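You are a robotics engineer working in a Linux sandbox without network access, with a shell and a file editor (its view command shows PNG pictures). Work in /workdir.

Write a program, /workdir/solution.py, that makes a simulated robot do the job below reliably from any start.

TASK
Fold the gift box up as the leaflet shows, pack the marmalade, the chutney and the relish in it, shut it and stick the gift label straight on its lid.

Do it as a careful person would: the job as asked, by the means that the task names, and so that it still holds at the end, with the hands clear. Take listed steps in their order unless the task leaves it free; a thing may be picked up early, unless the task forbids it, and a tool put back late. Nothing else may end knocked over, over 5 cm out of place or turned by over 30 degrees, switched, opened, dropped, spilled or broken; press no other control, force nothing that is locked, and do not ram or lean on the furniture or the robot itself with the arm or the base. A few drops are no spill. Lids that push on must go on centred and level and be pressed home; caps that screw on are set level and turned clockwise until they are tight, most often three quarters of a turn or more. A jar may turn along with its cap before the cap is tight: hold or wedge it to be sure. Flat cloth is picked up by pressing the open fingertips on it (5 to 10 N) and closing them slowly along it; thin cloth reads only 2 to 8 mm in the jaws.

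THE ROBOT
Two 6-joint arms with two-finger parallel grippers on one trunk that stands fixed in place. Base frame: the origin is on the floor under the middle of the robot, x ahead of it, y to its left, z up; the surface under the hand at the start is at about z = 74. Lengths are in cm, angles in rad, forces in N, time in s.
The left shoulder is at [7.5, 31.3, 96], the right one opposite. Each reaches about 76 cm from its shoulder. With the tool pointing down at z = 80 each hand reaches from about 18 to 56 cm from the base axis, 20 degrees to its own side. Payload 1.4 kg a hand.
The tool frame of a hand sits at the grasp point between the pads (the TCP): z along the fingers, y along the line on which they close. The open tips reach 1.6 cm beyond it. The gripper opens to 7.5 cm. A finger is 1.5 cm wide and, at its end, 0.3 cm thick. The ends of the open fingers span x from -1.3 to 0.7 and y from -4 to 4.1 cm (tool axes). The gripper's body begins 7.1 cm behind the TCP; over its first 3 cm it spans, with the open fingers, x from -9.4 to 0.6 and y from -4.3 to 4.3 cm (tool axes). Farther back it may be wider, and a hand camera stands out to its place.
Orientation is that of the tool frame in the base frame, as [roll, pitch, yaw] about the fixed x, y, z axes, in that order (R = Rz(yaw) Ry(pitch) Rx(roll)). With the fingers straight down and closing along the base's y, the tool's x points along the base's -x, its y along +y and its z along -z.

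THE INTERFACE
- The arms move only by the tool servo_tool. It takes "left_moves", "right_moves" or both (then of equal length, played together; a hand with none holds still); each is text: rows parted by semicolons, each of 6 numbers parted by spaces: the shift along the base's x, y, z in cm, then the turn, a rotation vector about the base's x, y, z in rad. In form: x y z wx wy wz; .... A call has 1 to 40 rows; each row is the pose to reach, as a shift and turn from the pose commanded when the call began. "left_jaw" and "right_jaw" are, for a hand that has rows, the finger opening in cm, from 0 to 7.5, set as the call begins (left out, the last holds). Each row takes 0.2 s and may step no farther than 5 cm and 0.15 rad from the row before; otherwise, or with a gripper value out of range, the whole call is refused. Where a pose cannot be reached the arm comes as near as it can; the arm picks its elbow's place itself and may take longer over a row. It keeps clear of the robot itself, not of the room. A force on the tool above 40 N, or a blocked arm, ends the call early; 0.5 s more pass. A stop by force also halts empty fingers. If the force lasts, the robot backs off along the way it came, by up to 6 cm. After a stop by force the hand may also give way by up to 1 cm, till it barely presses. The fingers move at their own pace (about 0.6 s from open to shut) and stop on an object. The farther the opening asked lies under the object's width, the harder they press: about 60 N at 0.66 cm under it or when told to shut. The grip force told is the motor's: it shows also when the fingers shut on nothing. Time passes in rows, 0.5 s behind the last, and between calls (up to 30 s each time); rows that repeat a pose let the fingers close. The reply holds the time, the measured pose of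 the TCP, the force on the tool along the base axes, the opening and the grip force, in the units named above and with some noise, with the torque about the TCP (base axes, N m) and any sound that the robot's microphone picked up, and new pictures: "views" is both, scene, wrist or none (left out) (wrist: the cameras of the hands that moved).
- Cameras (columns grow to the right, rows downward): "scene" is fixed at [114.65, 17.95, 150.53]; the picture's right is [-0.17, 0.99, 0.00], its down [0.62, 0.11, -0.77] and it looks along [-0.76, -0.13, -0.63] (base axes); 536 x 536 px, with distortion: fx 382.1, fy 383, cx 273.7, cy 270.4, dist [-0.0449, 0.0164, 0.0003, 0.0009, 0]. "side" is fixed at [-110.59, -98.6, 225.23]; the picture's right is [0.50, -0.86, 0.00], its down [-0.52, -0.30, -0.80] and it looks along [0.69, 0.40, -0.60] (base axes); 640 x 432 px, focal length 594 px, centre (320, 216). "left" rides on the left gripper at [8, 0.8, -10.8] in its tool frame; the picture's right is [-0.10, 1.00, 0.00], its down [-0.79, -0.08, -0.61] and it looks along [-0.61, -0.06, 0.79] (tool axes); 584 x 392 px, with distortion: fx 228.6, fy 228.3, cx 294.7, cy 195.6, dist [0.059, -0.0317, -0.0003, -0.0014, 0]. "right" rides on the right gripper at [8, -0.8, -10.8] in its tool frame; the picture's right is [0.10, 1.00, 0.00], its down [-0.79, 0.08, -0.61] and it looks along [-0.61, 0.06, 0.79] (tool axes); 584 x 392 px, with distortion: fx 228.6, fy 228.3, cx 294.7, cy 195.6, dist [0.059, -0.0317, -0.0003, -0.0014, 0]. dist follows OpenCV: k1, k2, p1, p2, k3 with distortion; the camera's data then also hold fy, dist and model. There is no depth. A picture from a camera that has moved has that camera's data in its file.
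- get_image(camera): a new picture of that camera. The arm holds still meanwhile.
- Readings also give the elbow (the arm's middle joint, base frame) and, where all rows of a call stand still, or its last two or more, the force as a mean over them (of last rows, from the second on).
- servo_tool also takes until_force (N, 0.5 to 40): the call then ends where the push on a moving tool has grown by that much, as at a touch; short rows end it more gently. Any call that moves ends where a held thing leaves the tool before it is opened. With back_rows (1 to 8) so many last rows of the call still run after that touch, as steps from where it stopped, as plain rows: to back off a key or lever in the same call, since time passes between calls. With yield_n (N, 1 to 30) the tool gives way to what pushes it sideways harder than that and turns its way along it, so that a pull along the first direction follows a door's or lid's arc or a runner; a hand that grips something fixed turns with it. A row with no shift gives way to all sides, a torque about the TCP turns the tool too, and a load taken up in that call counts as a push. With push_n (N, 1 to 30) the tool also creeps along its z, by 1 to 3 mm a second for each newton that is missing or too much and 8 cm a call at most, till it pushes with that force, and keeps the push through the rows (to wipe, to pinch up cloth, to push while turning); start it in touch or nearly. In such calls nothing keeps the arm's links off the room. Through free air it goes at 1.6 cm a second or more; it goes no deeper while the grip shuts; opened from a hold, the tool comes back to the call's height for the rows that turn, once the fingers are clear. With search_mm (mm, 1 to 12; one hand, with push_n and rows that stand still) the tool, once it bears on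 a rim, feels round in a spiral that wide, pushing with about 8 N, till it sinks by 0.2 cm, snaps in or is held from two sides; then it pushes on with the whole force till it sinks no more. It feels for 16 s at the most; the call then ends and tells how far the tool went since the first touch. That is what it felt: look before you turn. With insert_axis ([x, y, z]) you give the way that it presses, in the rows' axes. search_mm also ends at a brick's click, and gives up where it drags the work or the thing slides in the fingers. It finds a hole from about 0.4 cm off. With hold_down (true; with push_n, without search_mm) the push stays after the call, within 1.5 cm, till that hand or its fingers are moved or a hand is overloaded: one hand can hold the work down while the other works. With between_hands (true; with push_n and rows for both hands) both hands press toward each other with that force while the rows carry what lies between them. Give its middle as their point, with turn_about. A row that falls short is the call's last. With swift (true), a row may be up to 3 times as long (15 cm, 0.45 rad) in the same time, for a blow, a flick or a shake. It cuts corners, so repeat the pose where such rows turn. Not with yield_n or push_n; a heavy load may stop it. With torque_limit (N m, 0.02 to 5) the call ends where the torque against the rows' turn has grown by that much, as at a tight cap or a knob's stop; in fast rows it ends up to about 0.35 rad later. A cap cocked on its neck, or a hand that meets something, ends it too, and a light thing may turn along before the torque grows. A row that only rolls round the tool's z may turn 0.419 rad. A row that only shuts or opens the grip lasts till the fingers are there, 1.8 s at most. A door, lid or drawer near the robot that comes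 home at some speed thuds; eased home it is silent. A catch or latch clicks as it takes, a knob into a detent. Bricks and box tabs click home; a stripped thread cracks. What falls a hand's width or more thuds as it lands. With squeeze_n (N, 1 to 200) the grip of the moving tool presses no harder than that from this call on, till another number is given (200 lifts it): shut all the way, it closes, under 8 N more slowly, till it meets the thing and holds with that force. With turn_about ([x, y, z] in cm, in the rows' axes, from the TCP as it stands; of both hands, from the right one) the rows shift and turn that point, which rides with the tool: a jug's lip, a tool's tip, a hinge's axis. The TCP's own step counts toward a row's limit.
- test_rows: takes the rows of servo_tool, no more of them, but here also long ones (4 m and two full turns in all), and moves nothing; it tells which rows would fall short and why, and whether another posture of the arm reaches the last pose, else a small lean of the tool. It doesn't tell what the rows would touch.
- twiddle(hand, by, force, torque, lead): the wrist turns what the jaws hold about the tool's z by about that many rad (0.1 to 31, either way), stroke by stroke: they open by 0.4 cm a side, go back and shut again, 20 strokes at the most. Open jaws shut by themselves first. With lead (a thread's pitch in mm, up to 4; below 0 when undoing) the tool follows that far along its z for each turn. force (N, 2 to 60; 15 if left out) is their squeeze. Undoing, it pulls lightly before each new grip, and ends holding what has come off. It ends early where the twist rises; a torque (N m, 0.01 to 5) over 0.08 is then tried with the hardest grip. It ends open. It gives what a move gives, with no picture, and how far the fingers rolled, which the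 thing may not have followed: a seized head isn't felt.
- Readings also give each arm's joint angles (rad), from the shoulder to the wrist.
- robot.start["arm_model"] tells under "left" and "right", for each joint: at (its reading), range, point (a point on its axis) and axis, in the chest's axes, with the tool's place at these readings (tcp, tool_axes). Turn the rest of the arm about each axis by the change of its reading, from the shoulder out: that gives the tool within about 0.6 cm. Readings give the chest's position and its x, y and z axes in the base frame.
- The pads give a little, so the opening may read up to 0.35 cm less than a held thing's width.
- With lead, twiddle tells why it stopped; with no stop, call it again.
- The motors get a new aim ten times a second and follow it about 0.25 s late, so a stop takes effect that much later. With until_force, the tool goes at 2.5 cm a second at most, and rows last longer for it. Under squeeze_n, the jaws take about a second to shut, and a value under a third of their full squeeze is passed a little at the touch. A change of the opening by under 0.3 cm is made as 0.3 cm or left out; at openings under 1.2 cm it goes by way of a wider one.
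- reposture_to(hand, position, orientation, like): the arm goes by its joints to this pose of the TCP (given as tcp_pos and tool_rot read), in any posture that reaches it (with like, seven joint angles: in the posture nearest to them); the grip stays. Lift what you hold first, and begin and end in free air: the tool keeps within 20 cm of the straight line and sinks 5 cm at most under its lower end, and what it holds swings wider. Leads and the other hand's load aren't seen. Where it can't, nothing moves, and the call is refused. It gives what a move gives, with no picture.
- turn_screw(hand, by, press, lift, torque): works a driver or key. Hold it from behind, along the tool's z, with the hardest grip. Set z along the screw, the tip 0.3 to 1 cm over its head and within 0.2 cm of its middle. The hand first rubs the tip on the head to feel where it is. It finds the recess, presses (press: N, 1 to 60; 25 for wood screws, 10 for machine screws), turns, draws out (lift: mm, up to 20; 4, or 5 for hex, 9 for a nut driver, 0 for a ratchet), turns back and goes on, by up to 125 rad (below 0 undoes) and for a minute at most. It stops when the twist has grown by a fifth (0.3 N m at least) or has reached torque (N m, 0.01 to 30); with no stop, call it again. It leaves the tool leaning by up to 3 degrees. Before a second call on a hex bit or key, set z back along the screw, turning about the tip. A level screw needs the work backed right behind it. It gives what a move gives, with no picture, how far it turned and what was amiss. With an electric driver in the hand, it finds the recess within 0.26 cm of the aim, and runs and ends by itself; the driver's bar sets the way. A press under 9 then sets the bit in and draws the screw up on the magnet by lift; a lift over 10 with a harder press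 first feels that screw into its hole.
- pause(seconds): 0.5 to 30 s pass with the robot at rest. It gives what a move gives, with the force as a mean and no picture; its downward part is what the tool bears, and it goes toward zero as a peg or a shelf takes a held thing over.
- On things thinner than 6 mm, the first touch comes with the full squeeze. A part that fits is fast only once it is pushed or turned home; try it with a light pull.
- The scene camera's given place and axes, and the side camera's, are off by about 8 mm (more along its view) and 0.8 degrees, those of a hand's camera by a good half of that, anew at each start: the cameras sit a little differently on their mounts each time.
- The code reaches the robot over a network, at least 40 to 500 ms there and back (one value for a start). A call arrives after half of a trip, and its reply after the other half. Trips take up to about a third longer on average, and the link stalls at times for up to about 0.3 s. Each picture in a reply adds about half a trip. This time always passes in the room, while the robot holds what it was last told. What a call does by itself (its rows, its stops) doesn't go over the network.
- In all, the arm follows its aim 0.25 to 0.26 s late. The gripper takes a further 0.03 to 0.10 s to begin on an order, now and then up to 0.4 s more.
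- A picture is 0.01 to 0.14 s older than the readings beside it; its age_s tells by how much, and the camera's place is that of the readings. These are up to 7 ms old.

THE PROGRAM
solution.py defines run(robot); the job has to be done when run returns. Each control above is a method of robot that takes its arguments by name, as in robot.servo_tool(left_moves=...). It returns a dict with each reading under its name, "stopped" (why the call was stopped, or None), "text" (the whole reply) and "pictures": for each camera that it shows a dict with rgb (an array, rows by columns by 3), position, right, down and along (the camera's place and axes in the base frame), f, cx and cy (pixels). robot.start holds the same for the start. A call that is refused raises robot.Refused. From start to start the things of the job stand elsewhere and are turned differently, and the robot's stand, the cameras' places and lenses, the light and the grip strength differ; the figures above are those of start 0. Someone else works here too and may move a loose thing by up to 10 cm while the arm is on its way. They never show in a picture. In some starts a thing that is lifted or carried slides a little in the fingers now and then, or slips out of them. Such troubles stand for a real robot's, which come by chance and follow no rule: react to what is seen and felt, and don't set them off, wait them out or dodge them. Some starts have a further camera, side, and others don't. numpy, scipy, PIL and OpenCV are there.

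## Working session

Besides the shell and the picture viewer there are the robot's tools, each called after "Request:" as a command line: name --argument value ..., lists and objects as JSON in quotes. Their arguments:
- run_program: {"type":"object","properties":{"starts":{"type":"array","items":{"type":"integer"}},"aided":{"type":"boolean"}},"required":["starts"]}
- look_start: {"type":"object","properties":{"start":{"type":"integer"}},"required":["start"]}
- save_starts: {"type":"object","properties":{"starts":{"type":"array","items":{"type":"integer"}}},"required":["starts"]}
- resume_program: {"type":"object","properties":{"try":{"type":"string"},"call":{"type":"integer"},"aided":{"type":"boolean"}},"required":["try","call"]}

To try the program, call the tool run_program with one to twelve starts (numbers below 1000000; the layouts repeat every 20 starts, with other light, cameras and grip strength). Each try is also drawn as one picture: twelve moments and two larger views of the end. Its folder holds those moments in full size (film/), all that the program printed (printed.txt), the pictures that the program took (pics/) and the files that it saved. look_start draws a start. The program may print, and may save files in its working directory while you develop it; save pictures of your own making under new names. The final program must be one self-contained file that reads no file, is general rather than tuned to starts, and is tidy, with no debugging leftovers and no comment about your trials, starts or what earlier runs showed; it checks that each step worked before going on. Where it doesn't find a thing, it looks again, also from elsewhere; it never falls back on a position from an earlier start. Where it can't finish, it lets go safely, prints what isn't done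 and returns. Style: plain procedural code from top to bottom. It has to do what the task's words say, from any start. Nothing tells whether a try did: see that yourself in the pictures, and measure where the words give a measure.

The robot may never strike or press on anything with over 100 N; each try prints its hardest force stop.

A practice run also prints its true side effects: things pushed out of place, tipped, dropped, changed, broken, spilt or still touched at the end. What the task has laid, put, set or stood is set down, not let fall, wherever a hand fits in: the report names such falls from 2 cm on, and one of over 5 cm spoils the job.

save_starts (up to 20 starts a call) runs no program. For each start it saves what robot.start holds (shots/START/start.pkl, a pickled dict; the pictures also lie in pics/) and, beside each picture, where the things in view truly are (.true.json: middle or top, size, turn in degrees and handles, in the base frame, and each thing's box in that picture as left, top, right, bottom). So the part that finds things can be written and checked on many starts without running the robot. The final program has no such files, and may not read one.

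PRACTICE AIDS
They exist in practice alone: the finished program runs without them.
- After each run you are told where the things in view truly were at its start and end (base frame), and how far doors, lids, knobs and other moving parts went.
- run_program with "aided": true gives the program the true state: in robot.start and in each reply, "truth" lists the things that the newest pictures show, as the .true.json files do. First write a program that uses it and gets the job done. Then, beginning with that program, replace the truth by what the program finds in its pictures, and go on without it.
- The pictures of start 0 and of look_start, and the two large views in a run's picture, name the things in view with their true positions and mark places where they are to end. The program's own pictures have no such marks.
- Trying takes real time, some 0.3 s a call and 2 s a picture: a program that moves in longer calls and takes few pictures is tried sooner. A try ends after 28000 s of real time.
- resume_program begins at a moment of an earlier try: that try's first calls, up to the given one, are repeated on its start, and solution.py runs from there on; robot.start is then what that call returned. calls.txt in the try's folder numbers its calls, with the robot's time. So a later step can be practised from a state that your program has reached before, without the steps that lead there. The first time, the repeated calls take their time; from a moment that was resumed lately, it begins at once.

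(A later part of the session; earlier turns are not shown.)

```bash
cd /workdir && cat src/k_job.py src/z_dbg.py; cat mk go dr lg dev/f1.py dev/f2.py dev/o.py
```

```text
# ---------------------------------------------------------------- finding room for each job

# What a hand does, with which further arguments, and where the box (x, y, degrees) stands well for the left hand to do it, and what that hand had best be able to do there next.
Job = namedtuple('Job', 'do hand args home then', defaults=(park,))
PLACES = np.mgrid[24:51:2, -24:25:3, -48:49:8].reshape(3, -1).T


def either(do, home, *args):
    return [Job(do, hand, args, home) for hand in SIDE]


def rehearse(caution, *actions):
    """Tells whether there is room for some actions, by going through them in thought."""
    real = dict(S)
    S.update(deepcopy({key: real[key] for key in ('left', 'right', 'folds', 'worn', 'blocks')}), robot=None, caution=caution)
    try:
        for action in actions:
            action()
        return True
    except Trouble as trouble:
        real['why'] = str(trouble)
        return False
    finally:
        S.clear()
        S.update(real)


def actions(job):
    S['retry'] = S['tries'][job[:3]]
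    return partial(job.do, job.hand, *job.args), survey, partial(job.then, job.hand)


def box_room(poses, changes=None):
    """How far the card is from the things about it, for a stack of poses of the box."""
    rims = [apply(frame, np.c_[corners, 0 * corners[:, 0]]) for name, frame in panel_frames({**(changes or {}), 'box': np.eye(4)}).items() for corners in [edge_samples(PANELS[name].corners, 2.5, 0, 0)[0]]]
    points = apply(poses, np.concatenate(rims))
    return np.min([block_distance(block, points).min(-1) for name, block in [*S['blocks'].items(), (None, TRUNK[0])] if name not in JARS or not packed(name)], 0)


def relocate(hand, target):
    if locked(hand) and S['folds']['lid'] < 20:
        carry_box(hand, target)
    else:
        slide_box(target)


def find_place(jobs, room, caution, count):
    """A way to move the box to where one of the jobs can be done; so many of the places with that much room are gone through."""
    here = np.array([*S['box'][:2, 3], heading(S['box']) / DEG])
    places, least = PLACES, min(room / 1.5, box_room(S['box'][None])[0] - 0.2)
    for part in (1, 0.5, 0.25, 0.75, 0.1):
        x, y, yaw = (here + part * (places - here)).T
        places = places[box_room(pose(turn(EZ, yaw * DEG), np.c_[x, y, 0 * x + TABLE])) > (room if part == 1 else least)]

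    def distance(place):
        return np.linalg.norm((places - place) * [1.2, 0.5, 0.25], axis=1)
    hands = sorted(SIDE, key=locked, reverse=True)[:max(1, sum(map(locked, SIDE)))]
    costs = np.array([distance(np.multiply(job.home, [1, SIDE[job.hand], SIDE[job.hand]])) + 0.4 * distance(here) for job in jobs])
    for n in range(min(count, costs.size)):
        row, column = np.unravel_index(costs.argmin(), costs.shape)
        job, target = jobs[row], on_table(*places[column] * [1, 1, DEG])
        costs[row] += 20 * np.exp(-distance(places[column]) / 2)
        if rehearse(caution, partial(note_box, target), survey, *actions(job)):
            for hand in hands:
                if rehearse(0, partial(relocate, hand, target)):
                    note('move %s c%.1f n%d' % (places[column], caution, n))
                    return partial(relocate, hand, target)


def next_action(ranks):
    """One of the jobs, or else a move of the box to where one can be done; a later rank of jobs is a last resort."""
    for jobs in filter(None, ranks):
        for job in sorted(jobs, key=lambda job: S['tries'][job[:3]] // 3):
            if rehearse(0, *actions(job)):
                note('%s %s %s' % (job.do.__name__, job.hand[0], short(job.args[0]) if job.args else ''))
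                return job[:3], actions(job)[0]
        log('no room:', S['why'])
        if action := find_place(jobs, 1.5, 0.8, 20) or find_place(jobs, 1.2, 0.1, 50) or find_place(jobs, 0.5, 0, 100):
            return jobs[0][:2], action
    raise Trouble('there is no room on the table to go on')


def work(ranks):
    """Takes one step toward getting a job done, and looks at the outcome."""
    key, action = next_action(ranks)
    S['tries'][key] += 1
    check(S['tries'][key] < 10, 'a step has failed again and again')
    try:
        action()
    except Trouble as trouble:
        note('TROUBLE %s' % trouble)
        for hand in SIDE:
            S[hand]['laden'] = False
    survey()


# ---------------------------------------------------------------- the job

def tried(do):
    return any(key[0] == do and len(key) > 2 for key in S['tries'])


def wall_jobs():
    folds, jobs = S['folds'], []
    if folds['front'] < 9 + 7 * tried(sweep_over):
        jobs += either(pinch_up, (41, 2, 5), 'front', (-6, -3, 3, 6))
    elif S['most']['front'] < 62:
        jobs += either(sweep_over, (42, 0, -5), 'front', (-6, -3, 3, 6), 148)
    if folds['back'] < 15 and folds['tuck'] < 10 + 6 * tried(raise_back):
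        jobs += either(pinch_up, (33, 0, 30), 'tuck', (-5.5, -3, 0, 3, 5.5))
    elif folds['back'] < 15:
        jobs += either(raise_back, (33, 0, 30))
    elif S['most']['back'] < 52:
        jobs += either(push_back_wall, (38, 0, 15))
    return jobs


def ear_jobs():
    ears = [(hand, hand + ear) for hand in SIDE if not locked(hand) for ear in (' front ear', ' back ear')]
    return [Job(fold_ear, hand, (name,), (40, 0, 0)) for hand, name in ears if S['most'][name] < 72 or S['folds'][name] < 62]


def side_jobs():
    """A side is raised only if there is a place where it can be closed, for it is in the way of closing the other one."""
    sides = [hand for hand in SIDE if not locked(hand)]
    closing = {hand: Job(close_side, hand, (), (39, -6, 4) if len(sides) == 2 else (42, -4, -3)) for hand in sides}
    raising = [Job(raise_side, hand, (), (41, -8, -3)) for hand in sides if S['folds'][hand + ' outer'] <= 24]
    yield [closing[hand] for hand in sides if S['folds'][hand + ' outer'] > 24]
    yield [job._replace(then=close_side) for job in raising]
    yield [job for job in raising if rehearse(0, partial(note_fold, job.hand + ' outer', 82), partial(next_action, [[closing[job.hand]]]))]


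def fold_box():
    while jobs := [Job(pinch_up, hand, (hand + ' inner', (-1, 0, 1)), (34, 0, 0)) for hand in SIDE if roll(hand) < 9 and S['folds']['back'] + S['folds']['front'] < 20]:
        work([jobs])
    while not all(map(locked, SIDE)):
        if jobs := wall_jobs() or ear_jobs():
            work([jobs])
        else:
            work(side_jobs())


def pack_jars():
    for name, spot in zip(JARS, [(1.7, -4.7), (-0.7, 0), (1.7, 4.7)]):
        while not packed(name):
            work([either(pack_jar, (38, 3, 0), name, spot)])
            if S['robot']:
                seen, fit = find_jar(S['views'][:2], name, S['blocks'][name].pose[:2, 3], 3); log('seat', name, fit, inbox(seen[:3, 3]), inbox(TRUTH[name]['centre']) if name in TRUTH else '')
                if fit > 0.5:
                    note_jar(name, seen[:2, 3])


def shut_box():
    while (folds := S['folds'])['lid'] < 87:
        if folds['lid'] > 62 and folds['tuck'] > 85:
            work([either(press_lid, (38, 0, 0))])
        elif folds['tuck'] < 48 or min(folds['left wing'], folds['right wing']) < 90:
            work([either(crease_flaps, (38, 0, 0))])
        else:
            work([either(shut_lid, (40, 0, 0))])


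def move_label(hand):
    take_label(hand)
    stick_label(hand)


def label_box():
    while not (labelled() if S['robot'] else S.get('stuck')):
        work([either(move_label, (40, 0, -20))])


def main():
    for step in (fold_box, pack_jars, shut_box, label_box):
        step()


import pickle, os, time
np.set_printoptions(precision=2, suppress=True, linewidth=200)
TRUTH = {}; CALLS = [0]; REAL = {}; OFF = []; NOTES = []
LONG = {'front wall': 'front', 'back wall': 'back', 'tuck flap': 'tuck', 'lid': 'lid'}
for _s in SIDE: LONG.update({_s + ' front ear': _s + ' front ear', _s + ' back ear': _s + ' back ear', _s + ' outer wall': _s + ' outer', _s + ' wall top': _s + ' top', _s + ' inner wall': _s + ' inner', _s + ' lid wing': _s + ' wing'})
def short(n): return n if ' ' not in n else ''.join(w[0] for w in n.split())
def log(*a):
    if S['robot'] and not OFF: print(CALLS[0], *a, file=open('log.txt', 'a'))
    elif S.get('verbose'): print(*a)
def note(t):
    NOTES.append(t); log('##' if t[0] == ' ' or not S['robot'] else '## %.0fs' % S['reply']['time_s'], t)
class Spy:
    def __init__(self, robot): self.r = robot; self.start = robot.start; self.Refused = robot.Refused
    def __getattr__(self, k):
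        def f(**kw):
            t0 = time.time(); r = getattr(self.r, k)(**kw); CALLS[0] += 1; REAL.setdefault(kw.get('camera', k), []).append(time.time() - t0)
            for t in r.get('truth', []) if r.get('pictures') else []: TRUTH[t['name']] = dict(t, call=CALLS[0])
            for l in r['text'].split('\n'):
                if any(w in l for w in ('out of reach', 'sound', 'heard', 'click', 'thud')) and 'can: row 1 (' not in l: log('!!', l[:170])
            if r.get('stopped') and 'held thing' not in r['stopped']: log('!! stopped', r['stopped'][8:75], *[np.array(r[h + '_joint angles']) for h in SIDE if h in r['stopped']])
            return r
        return f
def save_state(name):
    pickle.dump(({k: v for k, v in S.items() if k not in ('robot', 'reply', 'left', 'right', 'blocks', 'tries', 'views')}, {h: dict(S[h], goal=tuple(S[h]['goal'])) for h in SIDE}, {k: tuple(b) for k, b in S['blocks'].items()}, CALLS[0]), open(name + '.pkl', 'wb'))
def load_state(robot, path):
    a, arms, blocks, CALLS[0] = pickle.load(open('/workdir/runs/' + path + '.pkl', 'rb'))
    if '/c' in path: CALLS[0] = int(path.split('/c')[1])
    S.update(a, tries=Counter(), views=[], robot=None, verbose=0); S['blocks'] = {k: Block(*b) for k, b in blocks.items()}
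    for h in SIDE: S[h] = dict({'clicked': S['folds'][h + ' outer'] > 75}, **arms[h]); set_goal(h, Step(*arms[h]['goal']))
    if robot: S.update(robot=Spy(robot), reply=robot.start)
def true_folds(since, T=TRUTH): return {LONG[n[9:]]: t['now'] for n, t in T.items() if 'now' in t and t['call'] > since}
def true_box(T=TRUTH):
    b = T['gift box']; yaw = (b['yaw'] + 90) * DEG
    d = [(np.arctan2(t['axis'][1], t['axis'][0]) - yaw + np.pi / 4) % (np.pi / 2) - np.pi / 4 for n, t in T.items() if 'wall' in n and t['call'] == b['call']]
    return on_table(*b['centre'][:2], yaw + np.mean(d + [0]))
def state_text(box, folds, was_box, was):
    d = inv(was_box) @ box
    return '%.0f %.0f %.0f (%.1f %.1f %.0f) ' % (*box[:2, 3], heading(box) / DEG, *d[:2, 3], heading(d) / DEG) + ' '.join('%s=%.0f(%.0f)' % (short(n), a, was[n]) for n, a in sorted(folds.items()) if abs(a - was[n]) > 3.5)
def tracked(state, fit):
    folds = dict(zip(NAMES[1:], state[3:])); T = on_table(*state[:3] * [1, 1, DEG]); text = ''
    if 'gift box' in TRUTH:
        got = true_folds(CALLS[0] - 3); d = inv(true_box()) @ T
        for sd in SIDE:
            if sd + ' top' in got and sd + ' inner' in got and abs(got[sd + ' top'] - folds[sd + ' top']) < 25: got[sd + ' inner'] += got.pop(sd + ' top') - folds[sd + ' top']
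        text = ' '.join('%s=%.0f' % (short(n), a) for n, a in got.items() if abs(a - folds[n]) > 5) + (' tilt %s' % TRUTH['gift box']['tilt'] if TRUTH['gift box']['tilt'] > 1 else '')
        if np.abs(d[:2, 3]).max() > .3 or abs(heading(d)) > DEG: text += ' off %.1f %.1f %.1f' % (*d[:2, 3], heading(d) / DEG)
    note('  > q%.2f ' % fit + state_text(T, folds, S['box'], S['folds']) + (' TRUE ' + text if text else ''))
    if S['reply']['time_s'] > LIMIT: raise KeyboardInterrupt
_survey = survey
def survey(hands=tuple(SIDE)):
    _survey(hands)
    if S['robot'] and len(hands) == 2: save_state('c%d' % (CALLS[0] - 2 - len(S['cameras'])))
LIMIT = 2600


def inbox(p): return apply(inv(S['box']), p)
def descr(step):
    T = inv(S['box']) @ step.pose
    return '(%.1f %.1f %.1f z%+.0f%+.0f%+.0f x%+.0f%+.0f%+.0f)' % (*apply(T, TIP), *T[:3, 2] * 9, *T[:3, 0] * 9)
def say(tag, hand, spare, *steps): log(' ', tag, hand[0], '%.2f' % spare, *[descr(s) for s in steps])
def why(hand, step, alone=True):
    q, m = ik(hand, step.pose); a = body(hand, q, step.jaw); q2 = q + give(hand, q, step.force, step.point); b = body(hand, q2, step.jaw)
    o = {'limit%s' % q.round(1): (20 * (min(m, (q2 - Q_LOW).min(), (Q_HIGH - q2).min()) - .05) - S['caution'], 0), 'arms': (min(arms_gap(a, S[other(hand)]['body'][0]) - 1.5, arms_gap(b, S[other(hand)]['body'][1]) - 2.5), 0)}
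    def put(k, g): o[k] = (g.min(), g.argmin())
    put('table', a[:, 2] - TABLE + .6 * ON_FINGER - RADII - MARGINS)
    for k, bl in S['blocks'].items(): put(k, block_distance(bl, a) - RADII - MARGINS - S['caution'])
    for k, f in panel_frames(step.folds).items(): put(k, panel_distance(k, f, a) + 9 * (k in step.touch) * ON_FINGER - RADII - MARGINS)
    put('trunk', np.min([block_distance(bl, p) for bl in TRUNK for p in (a, b)], 0) - RADII - .8 - S['caution'])
    if alone: del o['arms']
    k = min(o, key=lambda k: o[k][0]); return '%s#%d %.2f' % (k, o[k][1], o[k][0])
def chosen(hand, plans, spares, costs, purpose):
    if not (S['robot'] and not OFF or S.get('verbose')): return
    steps, spare = plans[costs.argmin()], spares[:, costs.argmin()]
    say(purpose, hand, spare.min(), steps[1], steps[len(steps) // 2], steps[-3])
    if spare.min() < -0.4 and S.get('verbose'):
        full = np.array([[slack(hand, s, True) for s in p] for p in plans])
        for k in np.argsort(-full.min(1))[:2]: print('    step', full[k].argmin(), descr(plans[k][full[k].argmin()]), why(hand, plans[k][full[k].argmin()]))
    elif spare.min() < 0.1: log('  tight: step', spare.argmin(), 'of', len(steps), why(hand, steps[spare.argmin()]))
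def probe(hand, tag=''):
    if not S['robot']: return
    r = S['reply']; g = S[hand]['goal']
    log('   ', tag, 'at', inbox(apply(where(hand), g.point)), 'lag', S['box'][:3, :3].T @ lag(hand), 'rot', (S['box'][:3, :3].T @ logrot(g.pose[:3, :3] @ where(hand)[:3, :3].T) / DEG).round(0), 'F', (S['box'][:3, :3].T @ r[hand + '_wrist_force']).round(0), 'gap', opening(hand), r[hand + '_finger_force'])
def show(hand):
    if not S['robot']: return
    probe(hand); S['tag'] = 'show'; look('scene'); S['tag'] = None
    if TRUTH: log('     ', state_text(true_box(), true_folds(CALLS[0] - 1), S['box'], S['folds']), 'tilt', TRUTH['gift box']['tilt'])
def label_now(tag):
    if not S['robot']: return
    S['tag'] = 'show'; look('scene'); S['tag'] = None
    if TRUTH: t = TRUTH['gift label']; log(tag, CALLS[0] - t['call'], apply(inv(true_box()), t['centre']), t['yaw'] - TRUTH['gift box']['yaw'], t['tilt'], t['foot_top_z'])
_look = look
def look(name):
    v = _look(name); enc = lambda a: cv2.imencode('.png', a.astype(np.uint8), [cv2.IMWRITE_PNG_COMPRESSION, 1])[1]
    import sys
    pickle.dump(dict(view=(enc(v.rgb), v.pose, v.lens, v.dist, v.name, enc(v.clear)), call=CALLS[0], tag=S.get('tag') or sys._getframe(1).f_code.co_name, box=S['box'], folds=dict(S['folds']), q={h: true_angles(h) for h in SIDE}, gaps={h: opening(h) for h in SIDE},
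                     blocks={k: tuple(b) for k, b in S['blocks'].items()}, note=NOTES[-1:], truth={n: t for n, t in TRUTH.items() if t['call'] == CALLS[0]}), open('views.pkl', 'ab'))
    return v
def wrapped(job):
    t0 = time.time()
    try: job()
    except (Trouble, KeyboardInterrupt) as e: print('GAVE UP', e, [n for n in NOTES if n[0] != ' '][-2:])
    except Exception as e:
        import traceback; traceback.print_exc(file=open('log.txt', 'a')); print('CRASH', repr(e)[:100], traceback.extract_tb(e.__traceback__)[-1][1:3])
    print('real %.0f cpu %.0f jobs %d' % (time.time() - t0, time.process_time(), len([n for n in NOTES if n[0] != ' '])))
    log({k: (len(v), round(sum(v))) for k, v in REAL.items()})
def scratch(robot, job):
    begin(Spy(robot))
    for t in robot.start.get('truth', []): TRUTH[t['name']] = dict(t, call=0)
    wrapped(job)
def resume(robot, job):
    load_state(robot, FROM); wrapped(job)
#!/bin/bash
# ./mk dev/fX.py : from-scratch build
cd /workdir; (cat src/[a-y]_*.py src/z_dbg.py dev/h.py $1; echo "def run(robot): scratch(robot, job)") > solution.py; python3 -c "import solution"
#!/bin/bash
# ./go dev/fX.py 040_start9/c68 [off]
cd /workdir; (cat src/[a-y]_*.py src/z_dbg.py dev/h.py $1; echo "FROM = '$2'"; echo "def run(robot): resume(robot, job)") > solution.py; python3 -c "import solution"
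if [ -n "$3" ]; then python3 -c "
import solution as s
s.offline('$2'); s.save_state=lambda n:0
try: s.job()
except s.Trouble as e: print('TROUBLE',e)"; fi
#!/bin/bash
cd /workdir; export OMP_NUM_THREADS=1; timeout 570 python3 dev/dry.py $1 > /tmp/a 2>&1 & timeout 570 python3 dev/dry.py $2 > /tmp/b 2>&1; wait; cat /tmp/a /tmp/b | sed -E 's/ \[[-0-9 ]+\] /m/g; s/[pj]\.[lr];//g; s/_[a-z]*\././g; s/there is no room on the table to go on//; s/e\.([lr]);/\1;/g; s/shut.*//' | cut -c1-200
#!/bin/bash
grep -v 'unseen\|tight:' /workdir/runs/$1_start$2/log.txt | sed -E 's/ +/ /g; s/\[ /[/g; s/(\([-0-9. ]+z[-+0-9]+ x[-+0-9]+\)) \(.*/\1/' | cut -c1-${3:-170}
def job():
    find_things(calibrate()); log('box', state_text(S['box'], {}, true_box(), {}) if TRUTH else '')
    main()
def job():
    survey(); main()
"""offline helpers for the new code base: exec(open('dev/o.py').read())"""
import sys, json, glob, pickle
sys.path.insert(0, '/workdir/dev')
from mont import mont
from PIL import Image
import solution as s
from solution import *
def start(i): return pickle.load(open(f'/workdir/shots/{i}/start.pkl', 'rb'))
def read_pose(r, h): return pose(Rotation.from_euler('xyz', r[h + '_tool_rot']).as_matrix(), r[h + '_tcp_pos'])
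def file_view(f):
    p = json.load(open(f[:-3] + 'json')); p['rgb'] = np.array(Image.open(f).convert('RGB')); name = f[:-4].split('_')[-1]
    if name in SIDE:
        st = start(0); C = camera_pose(p); C[:3, :3] = rotvec(logrot(C[:3, :3]))
        S['reply'][name + '_joint angles'] = np.insert(ik(name, C @ inv(inv(read_pose(st, name)) @ camera_pose(st['pictures'][name])))[0], 2, 0)
    else: S.setdefault('cameras', {}).setdefault(name, camera_pose(p))
    return view_of(name, p)
def wire(im, v, pts, k=1, col=(0, 255, 0)):
    pts = np.r_[pts, pts[:1]]
    for a, b in zip(pts, pts[1:]):
        uv = project(v, np.linspace(a, b, 12)); uv = uv[uv[:, 0] > -900] * k - .5
        if len(uv) > 1: cv2.polylines(im, [np.round(uv * 16).astype(np.int32)], False, col, 1, cv2.LINE_AA, 4)
def overlay(v, k=1, changes=None):
    im = cv2.resize(v.rgb, None, fx=k, fy=k, interpolation=cv2.INTER_CUBIC)
    for n, T in panel_frames(changes).items(): wire(im, v, apply(T, np.c_[PANELS[n].corners, [CARD] * len(PANELS[n].corners)]), k)
    return im
def records(run):
    f = open(f'/workdir/runs/{run}/views.pkl', 'rb'); out = []
    while True:
        try: r = pickle.load(f)
        except EOFError: return out
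        v = r['view']; r['view'] = View(cv2.imdecode(v[0], 1), *v[1:5], cv2.imdecode(v[5], 0).astype(np.float32)); out.append(r)
class Still:
    Refused = KeyError
    def __init__(self, st): self.start = st
    def reposture_to(self, **kw): return self.start
def start_views(i):
    st = start(i); begin(Still(st)); return [view_of(*it) for it in st['pictures'].items()]
def calibrated(i):
    """run 098's views with the poses of the present calibration"""
    start_views(i); R = records(f'098_start{i}'); S['box'] = R[0]['box']; ss = {h: [] for h in SIDE}; last = {h: motor_angles(h) for h in SIDE}; out = []
    for r in R:
        h = r['view'].name
        if h in SIDE:
            q = r['q'][h]; S[h]['swung'] = np.sign(q[0] - last[h][0]); last[h] = q; r['t'] = q + unread(h, q); g = not r['tag'] and sight_blank(r['view'])
            if g: ss[h].append((r['t'], *g))
    solve_arms(ss)
    for r in R:
        v = r['view']; h = v.name
        out.append((r['tag'], tuple(v._replace(pose=fk(h, r['t'] + S[h]['offset']) @ S[h]['mount'] if h in SIDE else S['box'] @ sight_blank(v)[0]))))
    return out
def surveys(run):
    """groups of records taken together"""
    out = []
    for r in records(run):
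        if r['tag'] in ('<listcomp>', 'survey'):
            if out and out[-1][-1]['call'] == r['call'] - 1: out[-1].append(r)
            else: out.append([r])
    return out
def around(v, box, im=None, k=1, size=(440, 330), half=27):
    im = v.rgb if im is None else im; c = project(v, apply(box, [5, 0, 3])) * k; d = np.linalg.norm(v.pose[:3, 3] - box[:3, 3]); sc = size[0] / (2 * half * v.lens[0, 0] / d * k)
    if v.name in SIDE: return cv2.resize(im, size, interpolation=cv2.INTER_AREA)
    return cv2.warpAffine(im, np.array([[sc, 0, size[0] / 2 - sc * c[0]], [0, sc, size[1] / 2 - sc * c[1]]]), size, flags=cv2.INTER_CUBIC)
```

```bash
cd /workdir && ./lg 110 7 190 | head -90
```

```text
555 ## > q0.48 38 -0 -1 (0.0 0.1 0) TRUE lt=75
555 ## 1041s crease_flaps l 
555 take the lid l 1.19 (7.9 6.9 13.5 z-1-8-5 x-2+5-7)
559 glance 0.54 [0.1 -0.01]
561 lid at [5.67 7.14 13.24] lag [-0.02 -0.22 0.58] rot [-0. -1. -1.] F [4. 1. -1.] gap 0.21 54.5
561 fold its wing r 1.30 (11.4 -12.5 13.8 z+0+9-2 x-0-2-9)
565 glance 0.53 [-0.05 -0.24]
567 clamp at [5.17 -6.55 13.47] lag [0.48 0.33 0.35] rot [0. -2. 0.] F [-0. -1. 2.] gap 0.53 27.3
569 fold its wing l 1.29 (11.4 12.5 13.8 z+0-9-2 x-0+2-9)
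573 glance 0.47 [-0.34 -0.1 ]
575 clamp at [5.37 6.73 13.33] lag [0.28 -0.51 0.49] rot [-1. -2. -1.] F [0. 4. 2.] gap 0.55 27.2
577 push 0 r 0.60 (6.3 1.2 21.6 z-2+7-5 x-3-6-6)
579 at [5.23 1.62 18.35] lag [-3.54 -0.62 -2.21] rot [-3. 10. 1.] F [-1. 1. 9.] gap 0.0 37.7
580 38 -0 0 (-0.5 -0.2 2) li=104(90) lt=75(90) rt=85(90) tuck=24(0) tilt 0
591 ## > q0.42 37 -0 -3 (-0.9 -0.4 -2) lid=-8(0) tuck=10(61)
591 ## 1123s crease_flaps l 
591 fold its wing l 1.68 (5.5 9.9 12.8 z-0-9-2 x-1+2-9)
595 glance 0.44 [-0.05 0.25]
597 clamp at [6.12 6.45 12.08] lag [0.38 -0.23 0.68] rot [-1. -2. -0.] F [-1. 1. 0.] gap 0.53 28.7
597 push 0 r 0.60 (7.7 1.2 21.6 z-2+7-5 x-5-5-5)
599 at [6.37 1.06 17.66] lag [-3.32 -0.06 -1.1 ] rot [-1. 8. 2.] F [3. -0. 8.] gap 0.0 36.9
600 36 -1 -2 (-1.6 -0.7 1) li=104(90) lt=75(90) tuck=26(10) tilt 0
611 ## > q0.45 36 -1 -5 (-1.1 -0.6 -2) tuck=12(61)
611 ## 1164s crease_flaps l 
611 fold its wing l 1.68 (5.7 10.0 13.8 z-0-9-2 x-1+2-9)
615 glance 0.47 [-0.13 -0.05]
617 clamp at [6.26 6.42 13.16] lag [0.42 -0.2 0.58] rot [-1. -2. -0.] F [1. 1. -1.] gap 0.51 28.4
617 push 0 r 0.60 (7.6 1.2 21.6 z-2+7-5 x-5-6-5)
619 at [6.39 1.12 17.75] lag [-3.29 -0.12 -1.17] rot [-2. 8. 2.] F [3. 0. 9.] gap 0.0 37.3
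620 34 -1 -5 (-1.8 -0.5 1) li=104(90) lt=75(90) rt=85(90) tuck=25(12) tilt 0
631 ## > q0.36 37 -4 -24 (0.8 -2.8 -18) rw=97(104) tuck=40(61) TRUE rw=103 tilt 3
631 ## 1207s crease_flaps r 
631 fold its wing r 1.72 (5.9 -10.3 13.8 z-0+9-1 x-1-1-9)
635 glance 0.37 [0.13 -0.01]
637 clamp at [6.37 -6.4 13.72] lag [0.36 0.18 0.02] rot [-0. -1. -1.] F [-0. -2. 4.] gap 0.53 28.2
637 push 0 l 0.60 (5.8 -1.2 21.3 z+2-6-7 x-5+5-6)
639 at [6.47 -1.13 18.77] lag [-3.29 0.13 -2.21] rot [1. 9. -0.] F [3. -0. 8.] gap 0.0 42.7
640 36 -4 -24 (-0.6 0.1 -1) lt=75(90) ri=94(90) rt=85(90) tuck=46(40) tilt 0
651 ## > q0.46 36 -3 -22 (-1.1 0.2 1) tuck=20(61)
651 ## 1251s crease_flaps r 
651 fold its wing r 1.72 (5.5 -9.9 12.9 z-0+9-1 x-1-1-9)
655 glance 0.40 [0.17 0. ]
657 clamp at [6.04 -6.31 12.74] lag [0.45 0.09 0.02] rot [-0. -1. -1.] F [0. -2. 1.] gap 0.53 28.0
657 push 0 l 0.60 (7.0 -1.2 21.6 z+2-6-7 x-9+0-2)
659 at [4.08 -0.77 17.11] lag [-1.02 -0.23 -0.64] rot [0. 2. -1.] F [-1. 1. 6.] gap 0.0 42.4
660 35 -3 -23 (-0.3 -0.0 -0) lt=75(90) ri=94(90) rt=85(90) tuck=112(20) tilt 0
671 ## > q0.50 35 -3 -23 (-0.3 0.1 -1) 
671 ## 1294s shut_lid l 
671 shut the lid l -0.16 (7.3 1.5 20.5 z+1-4-8 x+1+8-4)
675 glance 0.59 [-0.16 -0.05]
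676 at [-4.65 2.14 12.74] lag [-0.02 -0.14 -0. ] rot [-0. -0. -1.] F [5. -2. 2.] gap 4.54 0.3
677 35 -3 -22 (-0.1 0.0 1) li=104(90) lt=75(90) lid=43(-11) rt=85(90) tuck=82(61) tilt 0
677 hold r 0.13 (6.6 0.1 4.4 z-5+3-7 x-6-6+2)
681 glance 0.51 [-0.17 -0.07]
683 at [-4.03 2.19 10.3 ] lag [0.32 -0.19 0.27] rot [-1. -0. 0.] F [-7. 0. 3.] gap 4.58 1.1
684 35 -3 -22 (-0.1 0.0 1) lt=75(90) lid=51(42) ri=94(90) rt=85(90) tuck=110(85) tilt 0
685 at [-3.84 1.86 8.32] lag [-1.18 0.14 -1.71] rot [1. 2. -1.] F [0. 1. 8.] gap 4.63 5.0
686 36 -3 -23 (0.2 -0.2 -0) lt=75(90) lid=58(42) ri=94(90) tuck=115(85) tilt 0
688 at [1.05 1.54 8.84] lag [-2. 0.46 -2.19] rot [1. 5. -1.] F [-1. 1. 16.] gap 7.23 2.0
689 36 -3 -23 (0.2 -0.2 -0) lt=75(90) lid=58(42) ri=94(90) tuck=100(85) tilt 0
698 ## > q0.59 35 -3 -23 (-1.0 0.0 -0) lid=35(91) tuck=66(90)
698 ## 1331s shut_lid l 
698 shut the lid l -0.16 (-2.0 1.5 15.7 z+1-4-8 x+1+8-4)
702 glance 0.59 [-0.03 0.07]
703 at [-4.85 2.16 12.97] lag [0.18 -0.16 -0.23] rot [-0. -0. 0.] F [0. -0. 4.] gap 4.6 0.4
704 34 -3 -23 (-0.0 -0.0 1) li=104(90) lt=75(90) lid=40(35) ri=94(90) rt=85(90) tuck=81(66) tilt 0
704 hold r 0.13 (6.6 0.1 4.4 z-5+3-7 x-6-6+2)
708 glance 0.50 [-0.18 -0.06]
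710 at [-3.77 2.33 10.28] lag [0.06 -0.33 0.3 ] rot [-1. 0. 0.] F [-9. -1. 3.] gap 4.62 1.1
711 34 -2 -24 (-0.3 0.1 -1) li=104(90) lt=75(90) lid=51(42) ri=94(90) rt=85(90) tuck=115(85) tilt 0
712 at [-3.87 1.93 8.33] lag [-1.14 0.07 -1.72] rot [1. 3. -1.] F [-2. 1. 9.] gap 4.62 3.5
713 35 -3 -24 (0.3 -0.2 -1) li=104(90) lt=75(90) lid=60(42) ri=94(90) tuck=115(85) tilt 0
715 at [1.24 1.35 9. ] lag [-2.19 0.65 -2.36] rot [2. 5. -0.] F [-1. 0. 17.] gap 7.0 1.8
716 35 -3 -24 (0.4 -0.3 -1) li=104(90) lt=75(90) lid=58(42) ri=94(90) tuck=100(85) tilt 0
725 ## > q0.58 34 -2 -24 (-1.0 0.0 -1) lid=37(91) tuck=68(90)
725 ## 1362s shut_lid l 
725 shut the lid l -0.16 (-2.2 -0.5 15.3 z+1-4-8 x+1+8-4)
729 glance 0.58 [-0.1 0.02]
730 at [-4.72 0.09 12.9 ] lag [0.05 -0.09 -0.16] rot [0. 0. 0.] F [0. 1. 4.] gap 4.58 0.7
731 34 -2 -23 (-0.1 -0.1 0) lt=75(90) lid=40(37) rt=85(90) tuck=82(68) tilt 0
731 hold r 0.14 (6.6 0.1 4.4 z-5+3-7 x-6-6+2)
735 glance 0.53 [-0.18 -0.04]
737 at [-3.63 0.07 10.33] lag [-0.08 -0.07 0.24] rot [-1. 0. 0.] F [-7. 1. 3.] gap 4.59 1.3
738 34 -2 -24 (-0.1 -0.1 0) lt=75(90) lid=51(42) ri=94(90) rt=85(90) tuck=114(85) tilt 0
739 at [-4.08 -0.14 8.31] lag [-0.94 0.14 -1.7 ] rot [1. 2. -1.] F [-1. 1. 10.] gap 4.67 6.4
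740 34 -2 -23 (0.1 -0.1 0) lt=75(90) lid=59(42) ri=94(90) rt=85(90) tuck=115(85) tilt 0
742 at [1.1 -0.57 8.94] lag [-2.05 0.57 -2.29] rot [2. 5. -1.] F [-1. 1. 16.] gap 7.2 2.5
743 34 -2 -23 (0.2 -0.1 1) lt=75(90) lid=58(42) ri=94(90) rt=85(90) tuck=100(85) tilt 0
752 ## > q0.59 33 -2 -25 (-1.1 0.2 -1) lid=36(91) tuck=68(90)
752 ## 1394s shut_lid r 
```

```bash
cd /workdir && cat src/f_track.py dev/sv.py
```

```text
# ---------------------------------------------------------------- following the card
# A state of the card: x, y, the base's turn and each further panel's fold, in degrees.

NAMES = list(PANELS)
STATE = ['x', 'y'] + NAMES


def card_marks():
    """Points on the edges and points within the panels: the panel's number, the place, the way out of the panel and the number of the crease that it lies on, if any."""
    edges, faces = [], []
    for k, (name, panel) in enumerate(PANELS.items()):
        points, normals = edge_samples(panel.corners, 0.9, 1, 0.4)
        kin = [j for j, near in enumerate(PANELS) if near == panel.parent or PANELS[near].parent == name]
        creases = np.max([max(j, k) * (outside(PANELS[NAMES[j]].corners, points + 0.2 * normals) < 0) for j in kin], 0)
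        edges += [(k, *points[n], CARD / 2, *normals[n], 0, j) for n, j in enumerate(creases) if n % 2 or not j]
        faces += [(k, *point, CARD / 2, 0, 0, 0, 0) for depth in (0.7, 2.5) for point in (points - depth * normals)[creases == 0][::2] if outside(panel.corners, point) < -0.6]
    return np.array(edges), np.array(faces)


EDGE_MARKS, FACE_MARKS = card_marks()


def edge_marks(states):
    """The marks on cut edges and on creases that are folded."""
    folds = np.abs(states[:, 2 + EDGE_MARKS[:, 7].astype(int)]).max(0)
    return EDGE_MARKS[(EDGE_MARKS[:, 7] == 0) | (folds > 45)]


def card_cues(view):
    """For each pixel, how much it is card, and how plain an edge of the card is there, as a tensor over the edge's direction."""
    rgb, red = hues(view)
    card = likeness(view, 'card')
    shades = np.dstack([np.clip(red, 0.2, 0.6) / 0.02, np.log(rgb[..., 0] + 25) / 0.05])
    dx, dy = (cv2.Sobel(shades, -1, 1 - k, k) / 8 for k in (0, 1))
    tensor = np.dstack([(dx * dx).sum(2), 2 * (dx * dy).sum(2), (dy * dy).sum(2)])
    tensor *= ((cv2.dilate(card, np.ones((5, 5))) > 0) / (tensor[..., 0] + tensor[..., 2] + 2))[..., None]
    return np.dstack([card, tensor - [0.2, 0, 0.2]]).astype(np.float32) * view.clear[..., None]


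def state_frames(states):
    frames = {'base': pose(turn(EZ, states[:, 2] * DEG), states[:, :3] * [1, 1, 0] + TABLE * EZ)}
    for name, angles in zip(NAMES[1:], states.T[3:]):
        panel = PANELS[name]
        frames[name] = frames[panel.parent] @ placed(turn([panel.out[1], -panel.out[0], 0], angles * DEG), panel.hinge, panel.hinge)
    return np.stack(list(frames.values()), 1)


def place_marks(frames, marks, eye):
    """Where the marks lie on the faces that are turned to an eye, the ways out of the panels and the faces' normals."""
    own = frames[:, marks[:, 0].astype(int), :3]
    points, out = (np.einsum('kpij,pj->kpi', own[..., :3], part) for part in (marks[:, 1:4], marks[:, 4:7]))
    facing = own[..., 2] * np.sign(((eye - points - own[..., 3]) * own[..., 2]).sum(2, keepdims=True))
    return points + own[..., 3] + facing * CARD / 2, out, facing


def across_edges(view, points, out, facing):
    """The marks' pixels, and the ways in the picture that lead straight out over their edges."""
    pixels = project(view, points)
    along = project(view, points + 0.1 * np.cross(facing, out)) - pixels
    return pixels, along[..., ::-1] * [-1, 1] / np.sqrt((along ** 2).sum(-1, keepdims=True) + 0.003)


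def in_sight(frames, marks, points, out, eye):
    """Which marks an eye sees as edges, and which of them lie on the outline of the whole card."""
    seen, outermost = np.ones((2, *points.shape[:2]), bool)
    for panel, back in zip(PANELS.values(), np.linalg.inv(frames).swapaxes(0, 1)):
        far, near = apply(back, points + 0.25 * out), apply(back, eye[None])
        above, eye_above = far[..., 2:] - CARD / 2, near[..., 2:] - CARD / 2
        passing = outside(panel.corners, far + (near - far) * above / (above - eye_above + 1e-9)) > 0
        seen &= passing | (above * np.sign(eye_above) > -0.1)[..., 0]
        outermost &= passing
    return outermost | seen & (marks[:, 7] == 0), outermost


def agreement(sights, states, panels=NAMES, edges=True, alike=False):
    """How well each of the states puts some panels where the pictures show card and edges of card."""
    frames, numbers = state_frames(states), [NAMES.index(name) for name in panels]
    on_edges, on_faces = (marks[np.isin(marks[:, 0], numbers)] for marks in (edge_marks(states), FACE_MARKS))
    total, own = np.zeros(len(states)), slice(1 if alike else None)
    for view, cues in sights:
        eye = view.pose[:3, 3]
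        points, _, facing = place_marks(frames, on_faces, eye)
        pixels, breadth = project(view, points), np.minimum(2 * (facing * unit(eye - points)).sum(2), 0.5)
        total += (breadth * np.minimum(sample(cues, pixels)[..., 0], not edges) * in_picture(view, pixels) + np.minimum(points[..., 2] - TABLE - 0.2, 0)).sum(1)
        if edges:
            marks = place_marks(frames, on_edges, eye)
            pixels, ways = across_edges(view, *marks)
            plain = (sample(cues, pixels)[..., 1:] * ways[..., [0, 0, 1]] * ways[..., [0, 1, 1]]).sum(2)
            total += (plain * in_picture(view, pixels) * in_sight(frames[own], on_edges, marks[0][own], marks[1][own], eye)[0]).sum(1)
    return total


def varied(state, names, changes):
    states = np.tile(state, (len(changes) + 1, 1))
    states[1:, [STATE.index(name) for name in names]] += changes
    return states


def seek_pose(sights, state, sizes, reach=1, **options):
    for size in sizes:
        states = varied(state, STATE[:3], size * np.mgrid[(slice(-reach, reach + 1),) * 3].reshape(3, -1).T * [1, 1, 2.5])
        state = states[agreement(sights, states, alike=True, **options).argmax()]
    return state


def seek_folds(sights, state, expected, guesses):
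    for name in filter(lambda name: 'top' not in name and not fast(name), NAMES[1:]):
        flaps = [flap for flap in NAMES if PANELS[flap].parent == name and not PANELS[flap].out @ PANELS[name].out]
        creases, angles = [name], np.arange(-60, 181 if 'inner' in name else 140, 20 / panel_length(name))[:, None]
        if 'inner' in name:
            creases, angles = [name, PANELS[name].parent], angles * [1, 0] + np.interp(angles, [45, 180], [0, 90]) * [-1, 1]
        states = varied(state, creases, angles - [state[STATE.index(crease)] for crease in creases])
        strange = np.abs(states - np.clip(states, *np.sort(guesses, 0)[[0, -1]]))
        doubt = 0.5 * np.log1p(((states - expected) / 10) ** 2) + np.clip(0.2 * strange - 3, 0, 10)
        state = states[np.argmax(agreement(sights, states, [name] + flaps) - doubt[:, 3:].sum(1))]
    return state


def edge_offsets(view, pixels, ways, reach):
    """How far out from each pixel the card's red ends, and how plainly, up to 1."""
    steps = np.arange(-2 * reach, 2 * reach + 0.1, 0.5)
    red = np.clip(sample(hues(view)[1], pixels[:, None] + steps[:, None] * ways[:, None]), 0.1, 0.55)
    middles = steps[1:-1]
    falls = np.maximum(red[:, :-2] - red[:, 2:], 0)
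    peaks = middles[(falls * np.exp(-0.5 * (middles / reach) ** 2)).argmax(1)]
    falls = (falls * (np.abs(middles - peaks[:, None]) < 1.2)) ** 2 + 1e-9
    return falls @ middles / falls.sum(1), np.clip(np.sqrt(falls.max(1)) / 0.04 - 1, 0, 1) * in_picture(view, pixels) * sample(view.clear, pixels[None])[0]


def refine_card(views, state, guess, reaches=(3, 2.5, 2, 1.5, 1.5)):
    """Fits a state and the cameras' poses closely to the card's edges; gives it, the share of the edges in sight that were found, and those poses."""
    first, count, tweaks = np.where(np.abs(guess - state) < 15, guess, state), len(state), np.zeros((len(views), 6))
    doubts = np.ravel([[0.12] * 3 + [0.25 * DEG] * 3 if view.name in SIDE else [0.12] * 3 + [0.03 * DEG] * 3 for view in views])
    edges = edge_marks(state[None])
    for reach in reaches:
        frames, rows, misses, shares = state_frames(varied(state, STATE, 0.02 * np.eye(count))), [], [], []
        for k, view in enumerate(views):
            view = view._replace(pose=nudge(view.pose, tweaks[k]))
            marks = place_marks(frames, edges, view.pose[:3, 3])
            pixels, ways = across_edges(view, *marks)
            slopes = np.zeros((count + tweaks.size, len(edges), 2))
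            slopes[:count] = (pixels[1:] - pixels[0]) / 0.02
            slopes[count + 6 * k:][:6] = [(project(view._replace(pose=nudge(view.pose, step)), marks[0][0]) - pixels[0]) / 1e-4 for step in 1e-4 * np.eye(6)]
            (seen,), (outermost,) = in_sight(frames[:1], edges, marks[0][:1], marks[1][:1], view.pose[:3, 3]) & (np.ptp(marks[2], axis=0).max(1) < 0.5)
            offsets, plain = edge_offsets(view, pixels[0], ways[0], reach)
            weights = seen * plain / (1 + (3 * offsets / reach) ** 2)
            rows.append(((slopes * ways[0]).sum(2) * np.sqrt(weights)).T)
            misses.append(offsets * np.sqrt(weights))
            shares.append([weights @ outermost, (outermost * in_picture(view, pixels[0]) * sample(view.clear, pixels[:1])[0]).sum() + 1])
        flat = (np.abs(state) < 3) & (np.arange(count) > 2) & ((reach < 2) | (np.abs(guess) < 3))
        spreads = np.r_[np.where(flat | list(map(fast, STATE)), 0.5, 15), doubts]
        wanted = np.r_[first * ~flat - state, -tweaks.ravel()]
        change = np.linalg.lstsq(np.concatenate(rows + [np.diag(1 / spreads)]), np.concatenate(misses + [wanted / spreads]), rcond=None)[0]
        state, tweaks = state + change[:count], tweaks + change[count:].reshape(-1, 6)
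    return state, np.divide(*np.sum(shares, 0)), [nudge(view.pose, tweak) for view, tweak in zip(views, tweaks)]


def fit_card(views, guesses):
    """The state of the card that the views show, sought from each guess in turn till one fits well, and how well it fits."""
    cues = list(map(card_cues, views))
    rough, coarse = ([(view, cv2.GaussianBlur(cue, (0, 0), blur)) for view, cue in zip(views, cues)] for blur in (4, 1.6))
    found = []
    for moved in (0.6, 3, 0):
        for guess in guesses:
            state = seek_pose(rough, seek_pose(rough, guess, [3], 4, edges=False), [1.5, 1.5, 0.7], edges=False) if moved > 1 else guess
            state = seek_folds(coarse, seek_pose(coarse, state, [0.6] * bool(moved), 2), guess, guesses)
            found.append(refine_card(views, seek_folds(coarse, seek_pose(coarse, state, [0.5, 0.25]), guess, guesses), guess)[:2])
            if found[-1][1] > 0.55:
                return found[-1]
    return max(found, key=lambda one: one[1])


def card_state():
    return np.array([*S['box'][:2, 3], heading(S['box']) / DEG] + [S['folds'][name] for name in NAMES[1:]], float)


def note_box(T):
    """The jars in the box go along with it."""
    for name in filter(packed, JARS):
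        S['blocks'][name] = jar_block(apply(T @ inv(S['box']), S['blocks'][name].pose[:3, 3]))
    S['box'] = T


def track(views):
    """Takes the box's pose and its folds from the views, if they show it well."""
    state, fit = fit_card(views, [card_state(), S['seen']])
    tracked(state, fit)
    if fit > 0.3:
        note_box(on_table(*state[:3] * [1, 1, DEG]))
        S['folds'].update(zip(NAMES[1:], state[3:]))
        S['folds'].update(dict.fromkeys(filter(fast, NAMES), 90))
        S.update(seen=card_state(), views=views, most={name: max(S['most'][name], S['folds'][name]) for name in NAMES})
    return fit > 0.3


def turn_cameras(hands, points, offset):
    """Takes hands to places near an offset from the box, mirrored for the right hand, from which their cameras see some points."""
    for hand in hands:
        let_go(hand)
    steps, goals = {}, {hand: S[hand]['goal'] for hand in hands}
    for hand in hands:
        steps[hand] = viewpoint(hand, points, S['box'][:3, 3] + np.multiply(offset, [1, SIDE[hand], 1]))
        set_goal(hand, steps[hand])
    for hand in hands:
        set_goal(hand, goals[hand])
    travel({hand: [steps[hand]] for hand in hands})


def survey(hands=tuple(SIDE)):
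    """Looks how the box stands and how far each crease is folded, from other places too if need be. A hand that holds the box leaves it last."""
    if not S['robot']:
        return travel({hand: [parked(hand)] for hand in hands})
    rims = place_marks(state_frames(card_state()[None]), EDGE_MARKS[EDGE_MARKS[:, 7] == 0][::4], ZERO)[0][0]
    for offset in [(-6, 19, 30), (4, 14, 34), (-10, 26, 36), (0, 24, 28)]:
        last = [hand for hand in hands if S[hand]['holding']] or list(filter(busy, hands))
        try:
            for some in filter(None, [[hand for hand in hands if hand not in last], last]):
                turn_cameras(some, rims, offset)
        except Trouble as trouble:
            note('TROUBLE in survey %s' % trouble)
            for hand in last:
                let_go(hand)
            continue
        for hand in hands:
            anchor(hand)
        if track([look(name) for name in [*hands, *S['cameras']]]):
            return
    raise Trouble('the box is not to be made out')


def box_unmoved(hands):
    """Tells from a glance whether the box is where it is thought to be; if so, the hands make up for the little that they are off until they travel again."""
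    if not S['robot']:
        return True
    views = [look(name) for name in [*hands, *S['cameras']][:3]]
    state, fit, cameras = refine_card(views, card_state(), card_state(), (6, 4, 3, 2, 1.5))
    errors = [S['box'] @ inv(on_table(*state[:3] * [1, 1, DEG])) @ camera @ inv(view.pose) for view, camera in zip(views, cameras)]
    slips = {hand: (error @ where(hand) - where(hand))[:3, 3] * [1, 1, 0] for hand, error in zip(hands, errors)}
    log('glance %.2f' % fit, *[slip[:2] for slip in slips.values()])
    if fit < 0.22 or np.abs(list(slips.values())).max() > 1:
        return False
    for hand in hands:
        S[hand]['base'] = shift(0.85 * slips[hand]) @ S[hand]['base']
    return True


def approach(plans):
    travel(plans)
    check(box_unmoved(plans), 'the box has been moved')


# python3 dev/sv.py run from to [names] : montage of recorded views with the believed box drawn
import sys; sys.path.insert(0, '/workdir')
exec(open('dev/o.py').read())
ims = []
for a in sys.argv[1:]:
    run, lo, hi, *names = a.split(':')
    for r in records(run.replace('_', '_start')):
        v = r['view']
        if int(lo) <= r['call'] <= int(hi) and (not names or v.name[:2] in names[0]):
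            S.update(box=r['box'], folds=r['folds']); k = 1 if v.name in SIDE else 3
            im = around(v, r['box'], overlay(v, k) if 'o' in names[1:] else cv2.resize(v.rgb, None, fx=k, fy=k, interpolation=cv2.INTER_CUBIC), k)
            cv2.putText(im, '%s %d %s' % (run, r['call'], v.name), (4, 14), 0, 0.5, (255, 255, 0), 1); ims.append(im)
mont(ims, 'v/a.png', min(len(ims), 3), 1)
```

```bash
cd /workdir && ./lg 108 3 150 | grep -n -A9 'pinch_up . tuck' | head -60; echo ======; ./lg 108 19 150 | grep -A9 'pinch_up . tuck' | grep -v '^--' | head -24;  ./lg 108 19 150 | grep -A9 'pinch_up . tuck' | tail -11
```

```text
14:69 ## 116s pinch_up r tuck
15-69 pinch the tuck r 0.21 (26.0 -3.0 1.1 z-1-0-9 x-0-9+0)
16-73 glance 0.53 [-0.41 -0.25]
17-74 toe [0.05 0.08 0.74]
18-77 gaps 5.04 5.02 foot 1.14
19-87 ## > q0.68 27 -8 -7 (-0.0 0.0 0) tuck=0(13)
20:87 ## 147s pinch_up r tuck
21-87 pinch the tuck r 0.26 (26.0 -2.4 1.3 z-1+2-9 x-0-9-2)
22-91 glance 0.61 [-0.61 -0.02]
23-92 toe [-0.03 0.2 0.33]
24-95 gaps 6.64 5.04 foot -0.50
25-105 ## > q0.68 27 -8 -8 (-0.2 -0.0 -0) tuck=6(13)
26:105 ## 179s pinch_up r tuck
27-105 pinch the tuck r 0.20 (26.0 3.6 1.2 z-1+2-9 x-0-9-2)
28-110 glance 0.55 [-0.18 -0.2 ]
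29-111 toe [-0.12 0.01 0.93]
30-114 gaps 5.29 5.21 foot 0.76
31-124 ## > q0.67 27 -8 -8 (0.0 0.0 0) tuck=5(17)
32:124 ## 213s pinch_up r tuck
33-124 pinch the tuck r 0.24 (26.0 6.1 1.3 z-1+3-9 x-0-9-3)
34-128 glance 0.53 [-0.4 -0.22]
35-129 toe [-0.05 0.2 0.93]
36-132 gaps 5.23 5.12 foot 0.88
37-142 ## > q0.67 27 -8 -7 (0.0 0.0 0) tuck=5(16)
38:142 ## 241s pinch_up r tuck
39-142 pinch the tuck r 0.20 (26.0 3.6 1.2 z-1+2-9 x-0-9-2)
40-146 glance 0.51 [-0.13 -0.12]
41-147 toe [0.07 0.13 0.91]
42-150 gaps 5.29 5.23 foot 0.99
43-160 ## > q0.67 27 -8 -7 (-0.0 -0.0 0) tuck=5(16)
44:160 ## 271s pinch_up r tuck
45-160 pinch the tuck r 0.17 (26.0 -6.1 1.2 z-1-1-9 x+0-9+1)
46-164 glance 0.57 [-0.36 -0.09]
47-165 toe [0.15 0.22 0.74]
48-168 gaps 5.27 5.21 foot 1.03
49-178 ## > q0.67 27 -8 -8 (-0.2 -0.0 -0) tuck=5(16)
50:178 ## 300s pinch_up r tuck
51-178 pinch the tuck r 0.19 (26.0 -4.9 1.2 z-1+1-9 x-0-9-1)
52-182 glance 0.61 [-0.78 -0.04]
53-183 toe [0.04 0.28 0.37]
54-186 gaps 6.13 5.46 foot -0.01
55-196 ## > q0.67 27 -8 -7 (0.1 -0.0 0) 
56-196 ## 333s raise_back r 
57-196 raise the tuck r 0.59 (27.3 -4.9 0.7 z-1+2-9 x-0-9-2)
58-196 hold l 0.61 (3.6 1.0 0.3 z+3-2-8 x+4+8-0)
59-200 glance 0.59 [0.05 0.01] [-0.39 -0.14]
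--
66:227 ## 403s pinch_up r tuck
67-227 pinch the tuck r 0.22 (26.0 -3.0 1.2 z-1-0-9 x-0-9+0)
68-231 glance 0.58 [-0.44 -0.28]
69-232 toe [0.06 0.17 0.81]
70-235 gaps 5.23 5.17 foot 0.81
71-245 ## > q0.67 27 -8 -7 (-0.0 0.0 0) tuck=9(18)
72:245 ## 434s pinch_up r tuck
73-245 pinch the tuck r 0.23 (26.0 6.1 1.3 z-1+3-9 x-0-9-3)
74-249 glance 0.57 [-0.46 -0.23]
75-250 toe [0.06 0.16 0.93]
76-253 gaps 5.12 5.02 foot 1.05
77-263 ## > q0.67 27 -8 -7 (0.0 -0.0 0) tuck=9(18)
78:263 ## 464s pinch_up r tuck
======
83 ## 146s pinch_up l tuck
83 pinch the tuck l 0.30 (26.0 5.0 1.4 z-1-4-8 x-0+8-4)
87 glance 0.61 [-0.04 0.26]
88 toe [-0.21 0.3 0.04]
91 gaps 6.46 5.22 foot -0.60
101 ## > q0.61 31 -0 10 (0.1 0.0 -0) tuck=-0(13)
101 ## 180s pinch_up l tuck
101 pinch the tuck l 0.31 (26.0 5.0 1.4 z-1-4-8 x-0+8-4)
105 glance 0.61 [-0.11 0.2 ]
106 toe [-0.2 0.27 0.06]
109 gaps 6.51 5.29 foot -0.71
119 ## > q0.62 31 0 10 (0.1 0.0 -0) tuck=-0(13)
119 ## 212s pinch_up l tuck
119 pinch the tuck l 0.34 (26.0 5.0 1.5 z-1-4-8 x-0+8-4)
123 glance 0.61 [-0.1 0.11]
124 toe [-0.19 0.16 -0.01]
127 gaps 6.21 5.29 foot -0.41
137 ## > q0.62 31 0 9 (0.3 0.1 -0) tuck=-0(13)
137 ## 245s pinch_up l tuck
137 pinch the tuck l 0.32 (26.1 5.0 1.4 z-1-4-8 x-0+8-4)
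141 glance 0.63 [-0.18 0.06]
142 toe [-0.18 -0.09 0.05]
145 gaps 6.21 5.29 foot -0.42
155 ## > q0.62 32 0 9 (0.3 0.0 -0) tuck=0(13)
214 ## > q0.64 32 1 9 (0.2 0.0 -0) tuck=6(13)
214 ## 390s pinch_up l tuck
214 pinch the tuck l 0.32 (26.0 5.0 1.4 z-1-4-8 x-0+8-4)
218 glance 0.65 [-0.24 0.05]
219 toe [-0.72 0.31 0.01]
220 toe [0.25 -0.17 0.01]
221 toe [0.41 0.01 0.05]
222 toe [0.18 -0.04 0.09]
225 gaps 5.70 5.24 foot -0.02
235 ## > q0.62 33 1 9 (0.3 0.1 -0) tuck=21(17)
235 ## 431s raise_back l 
```

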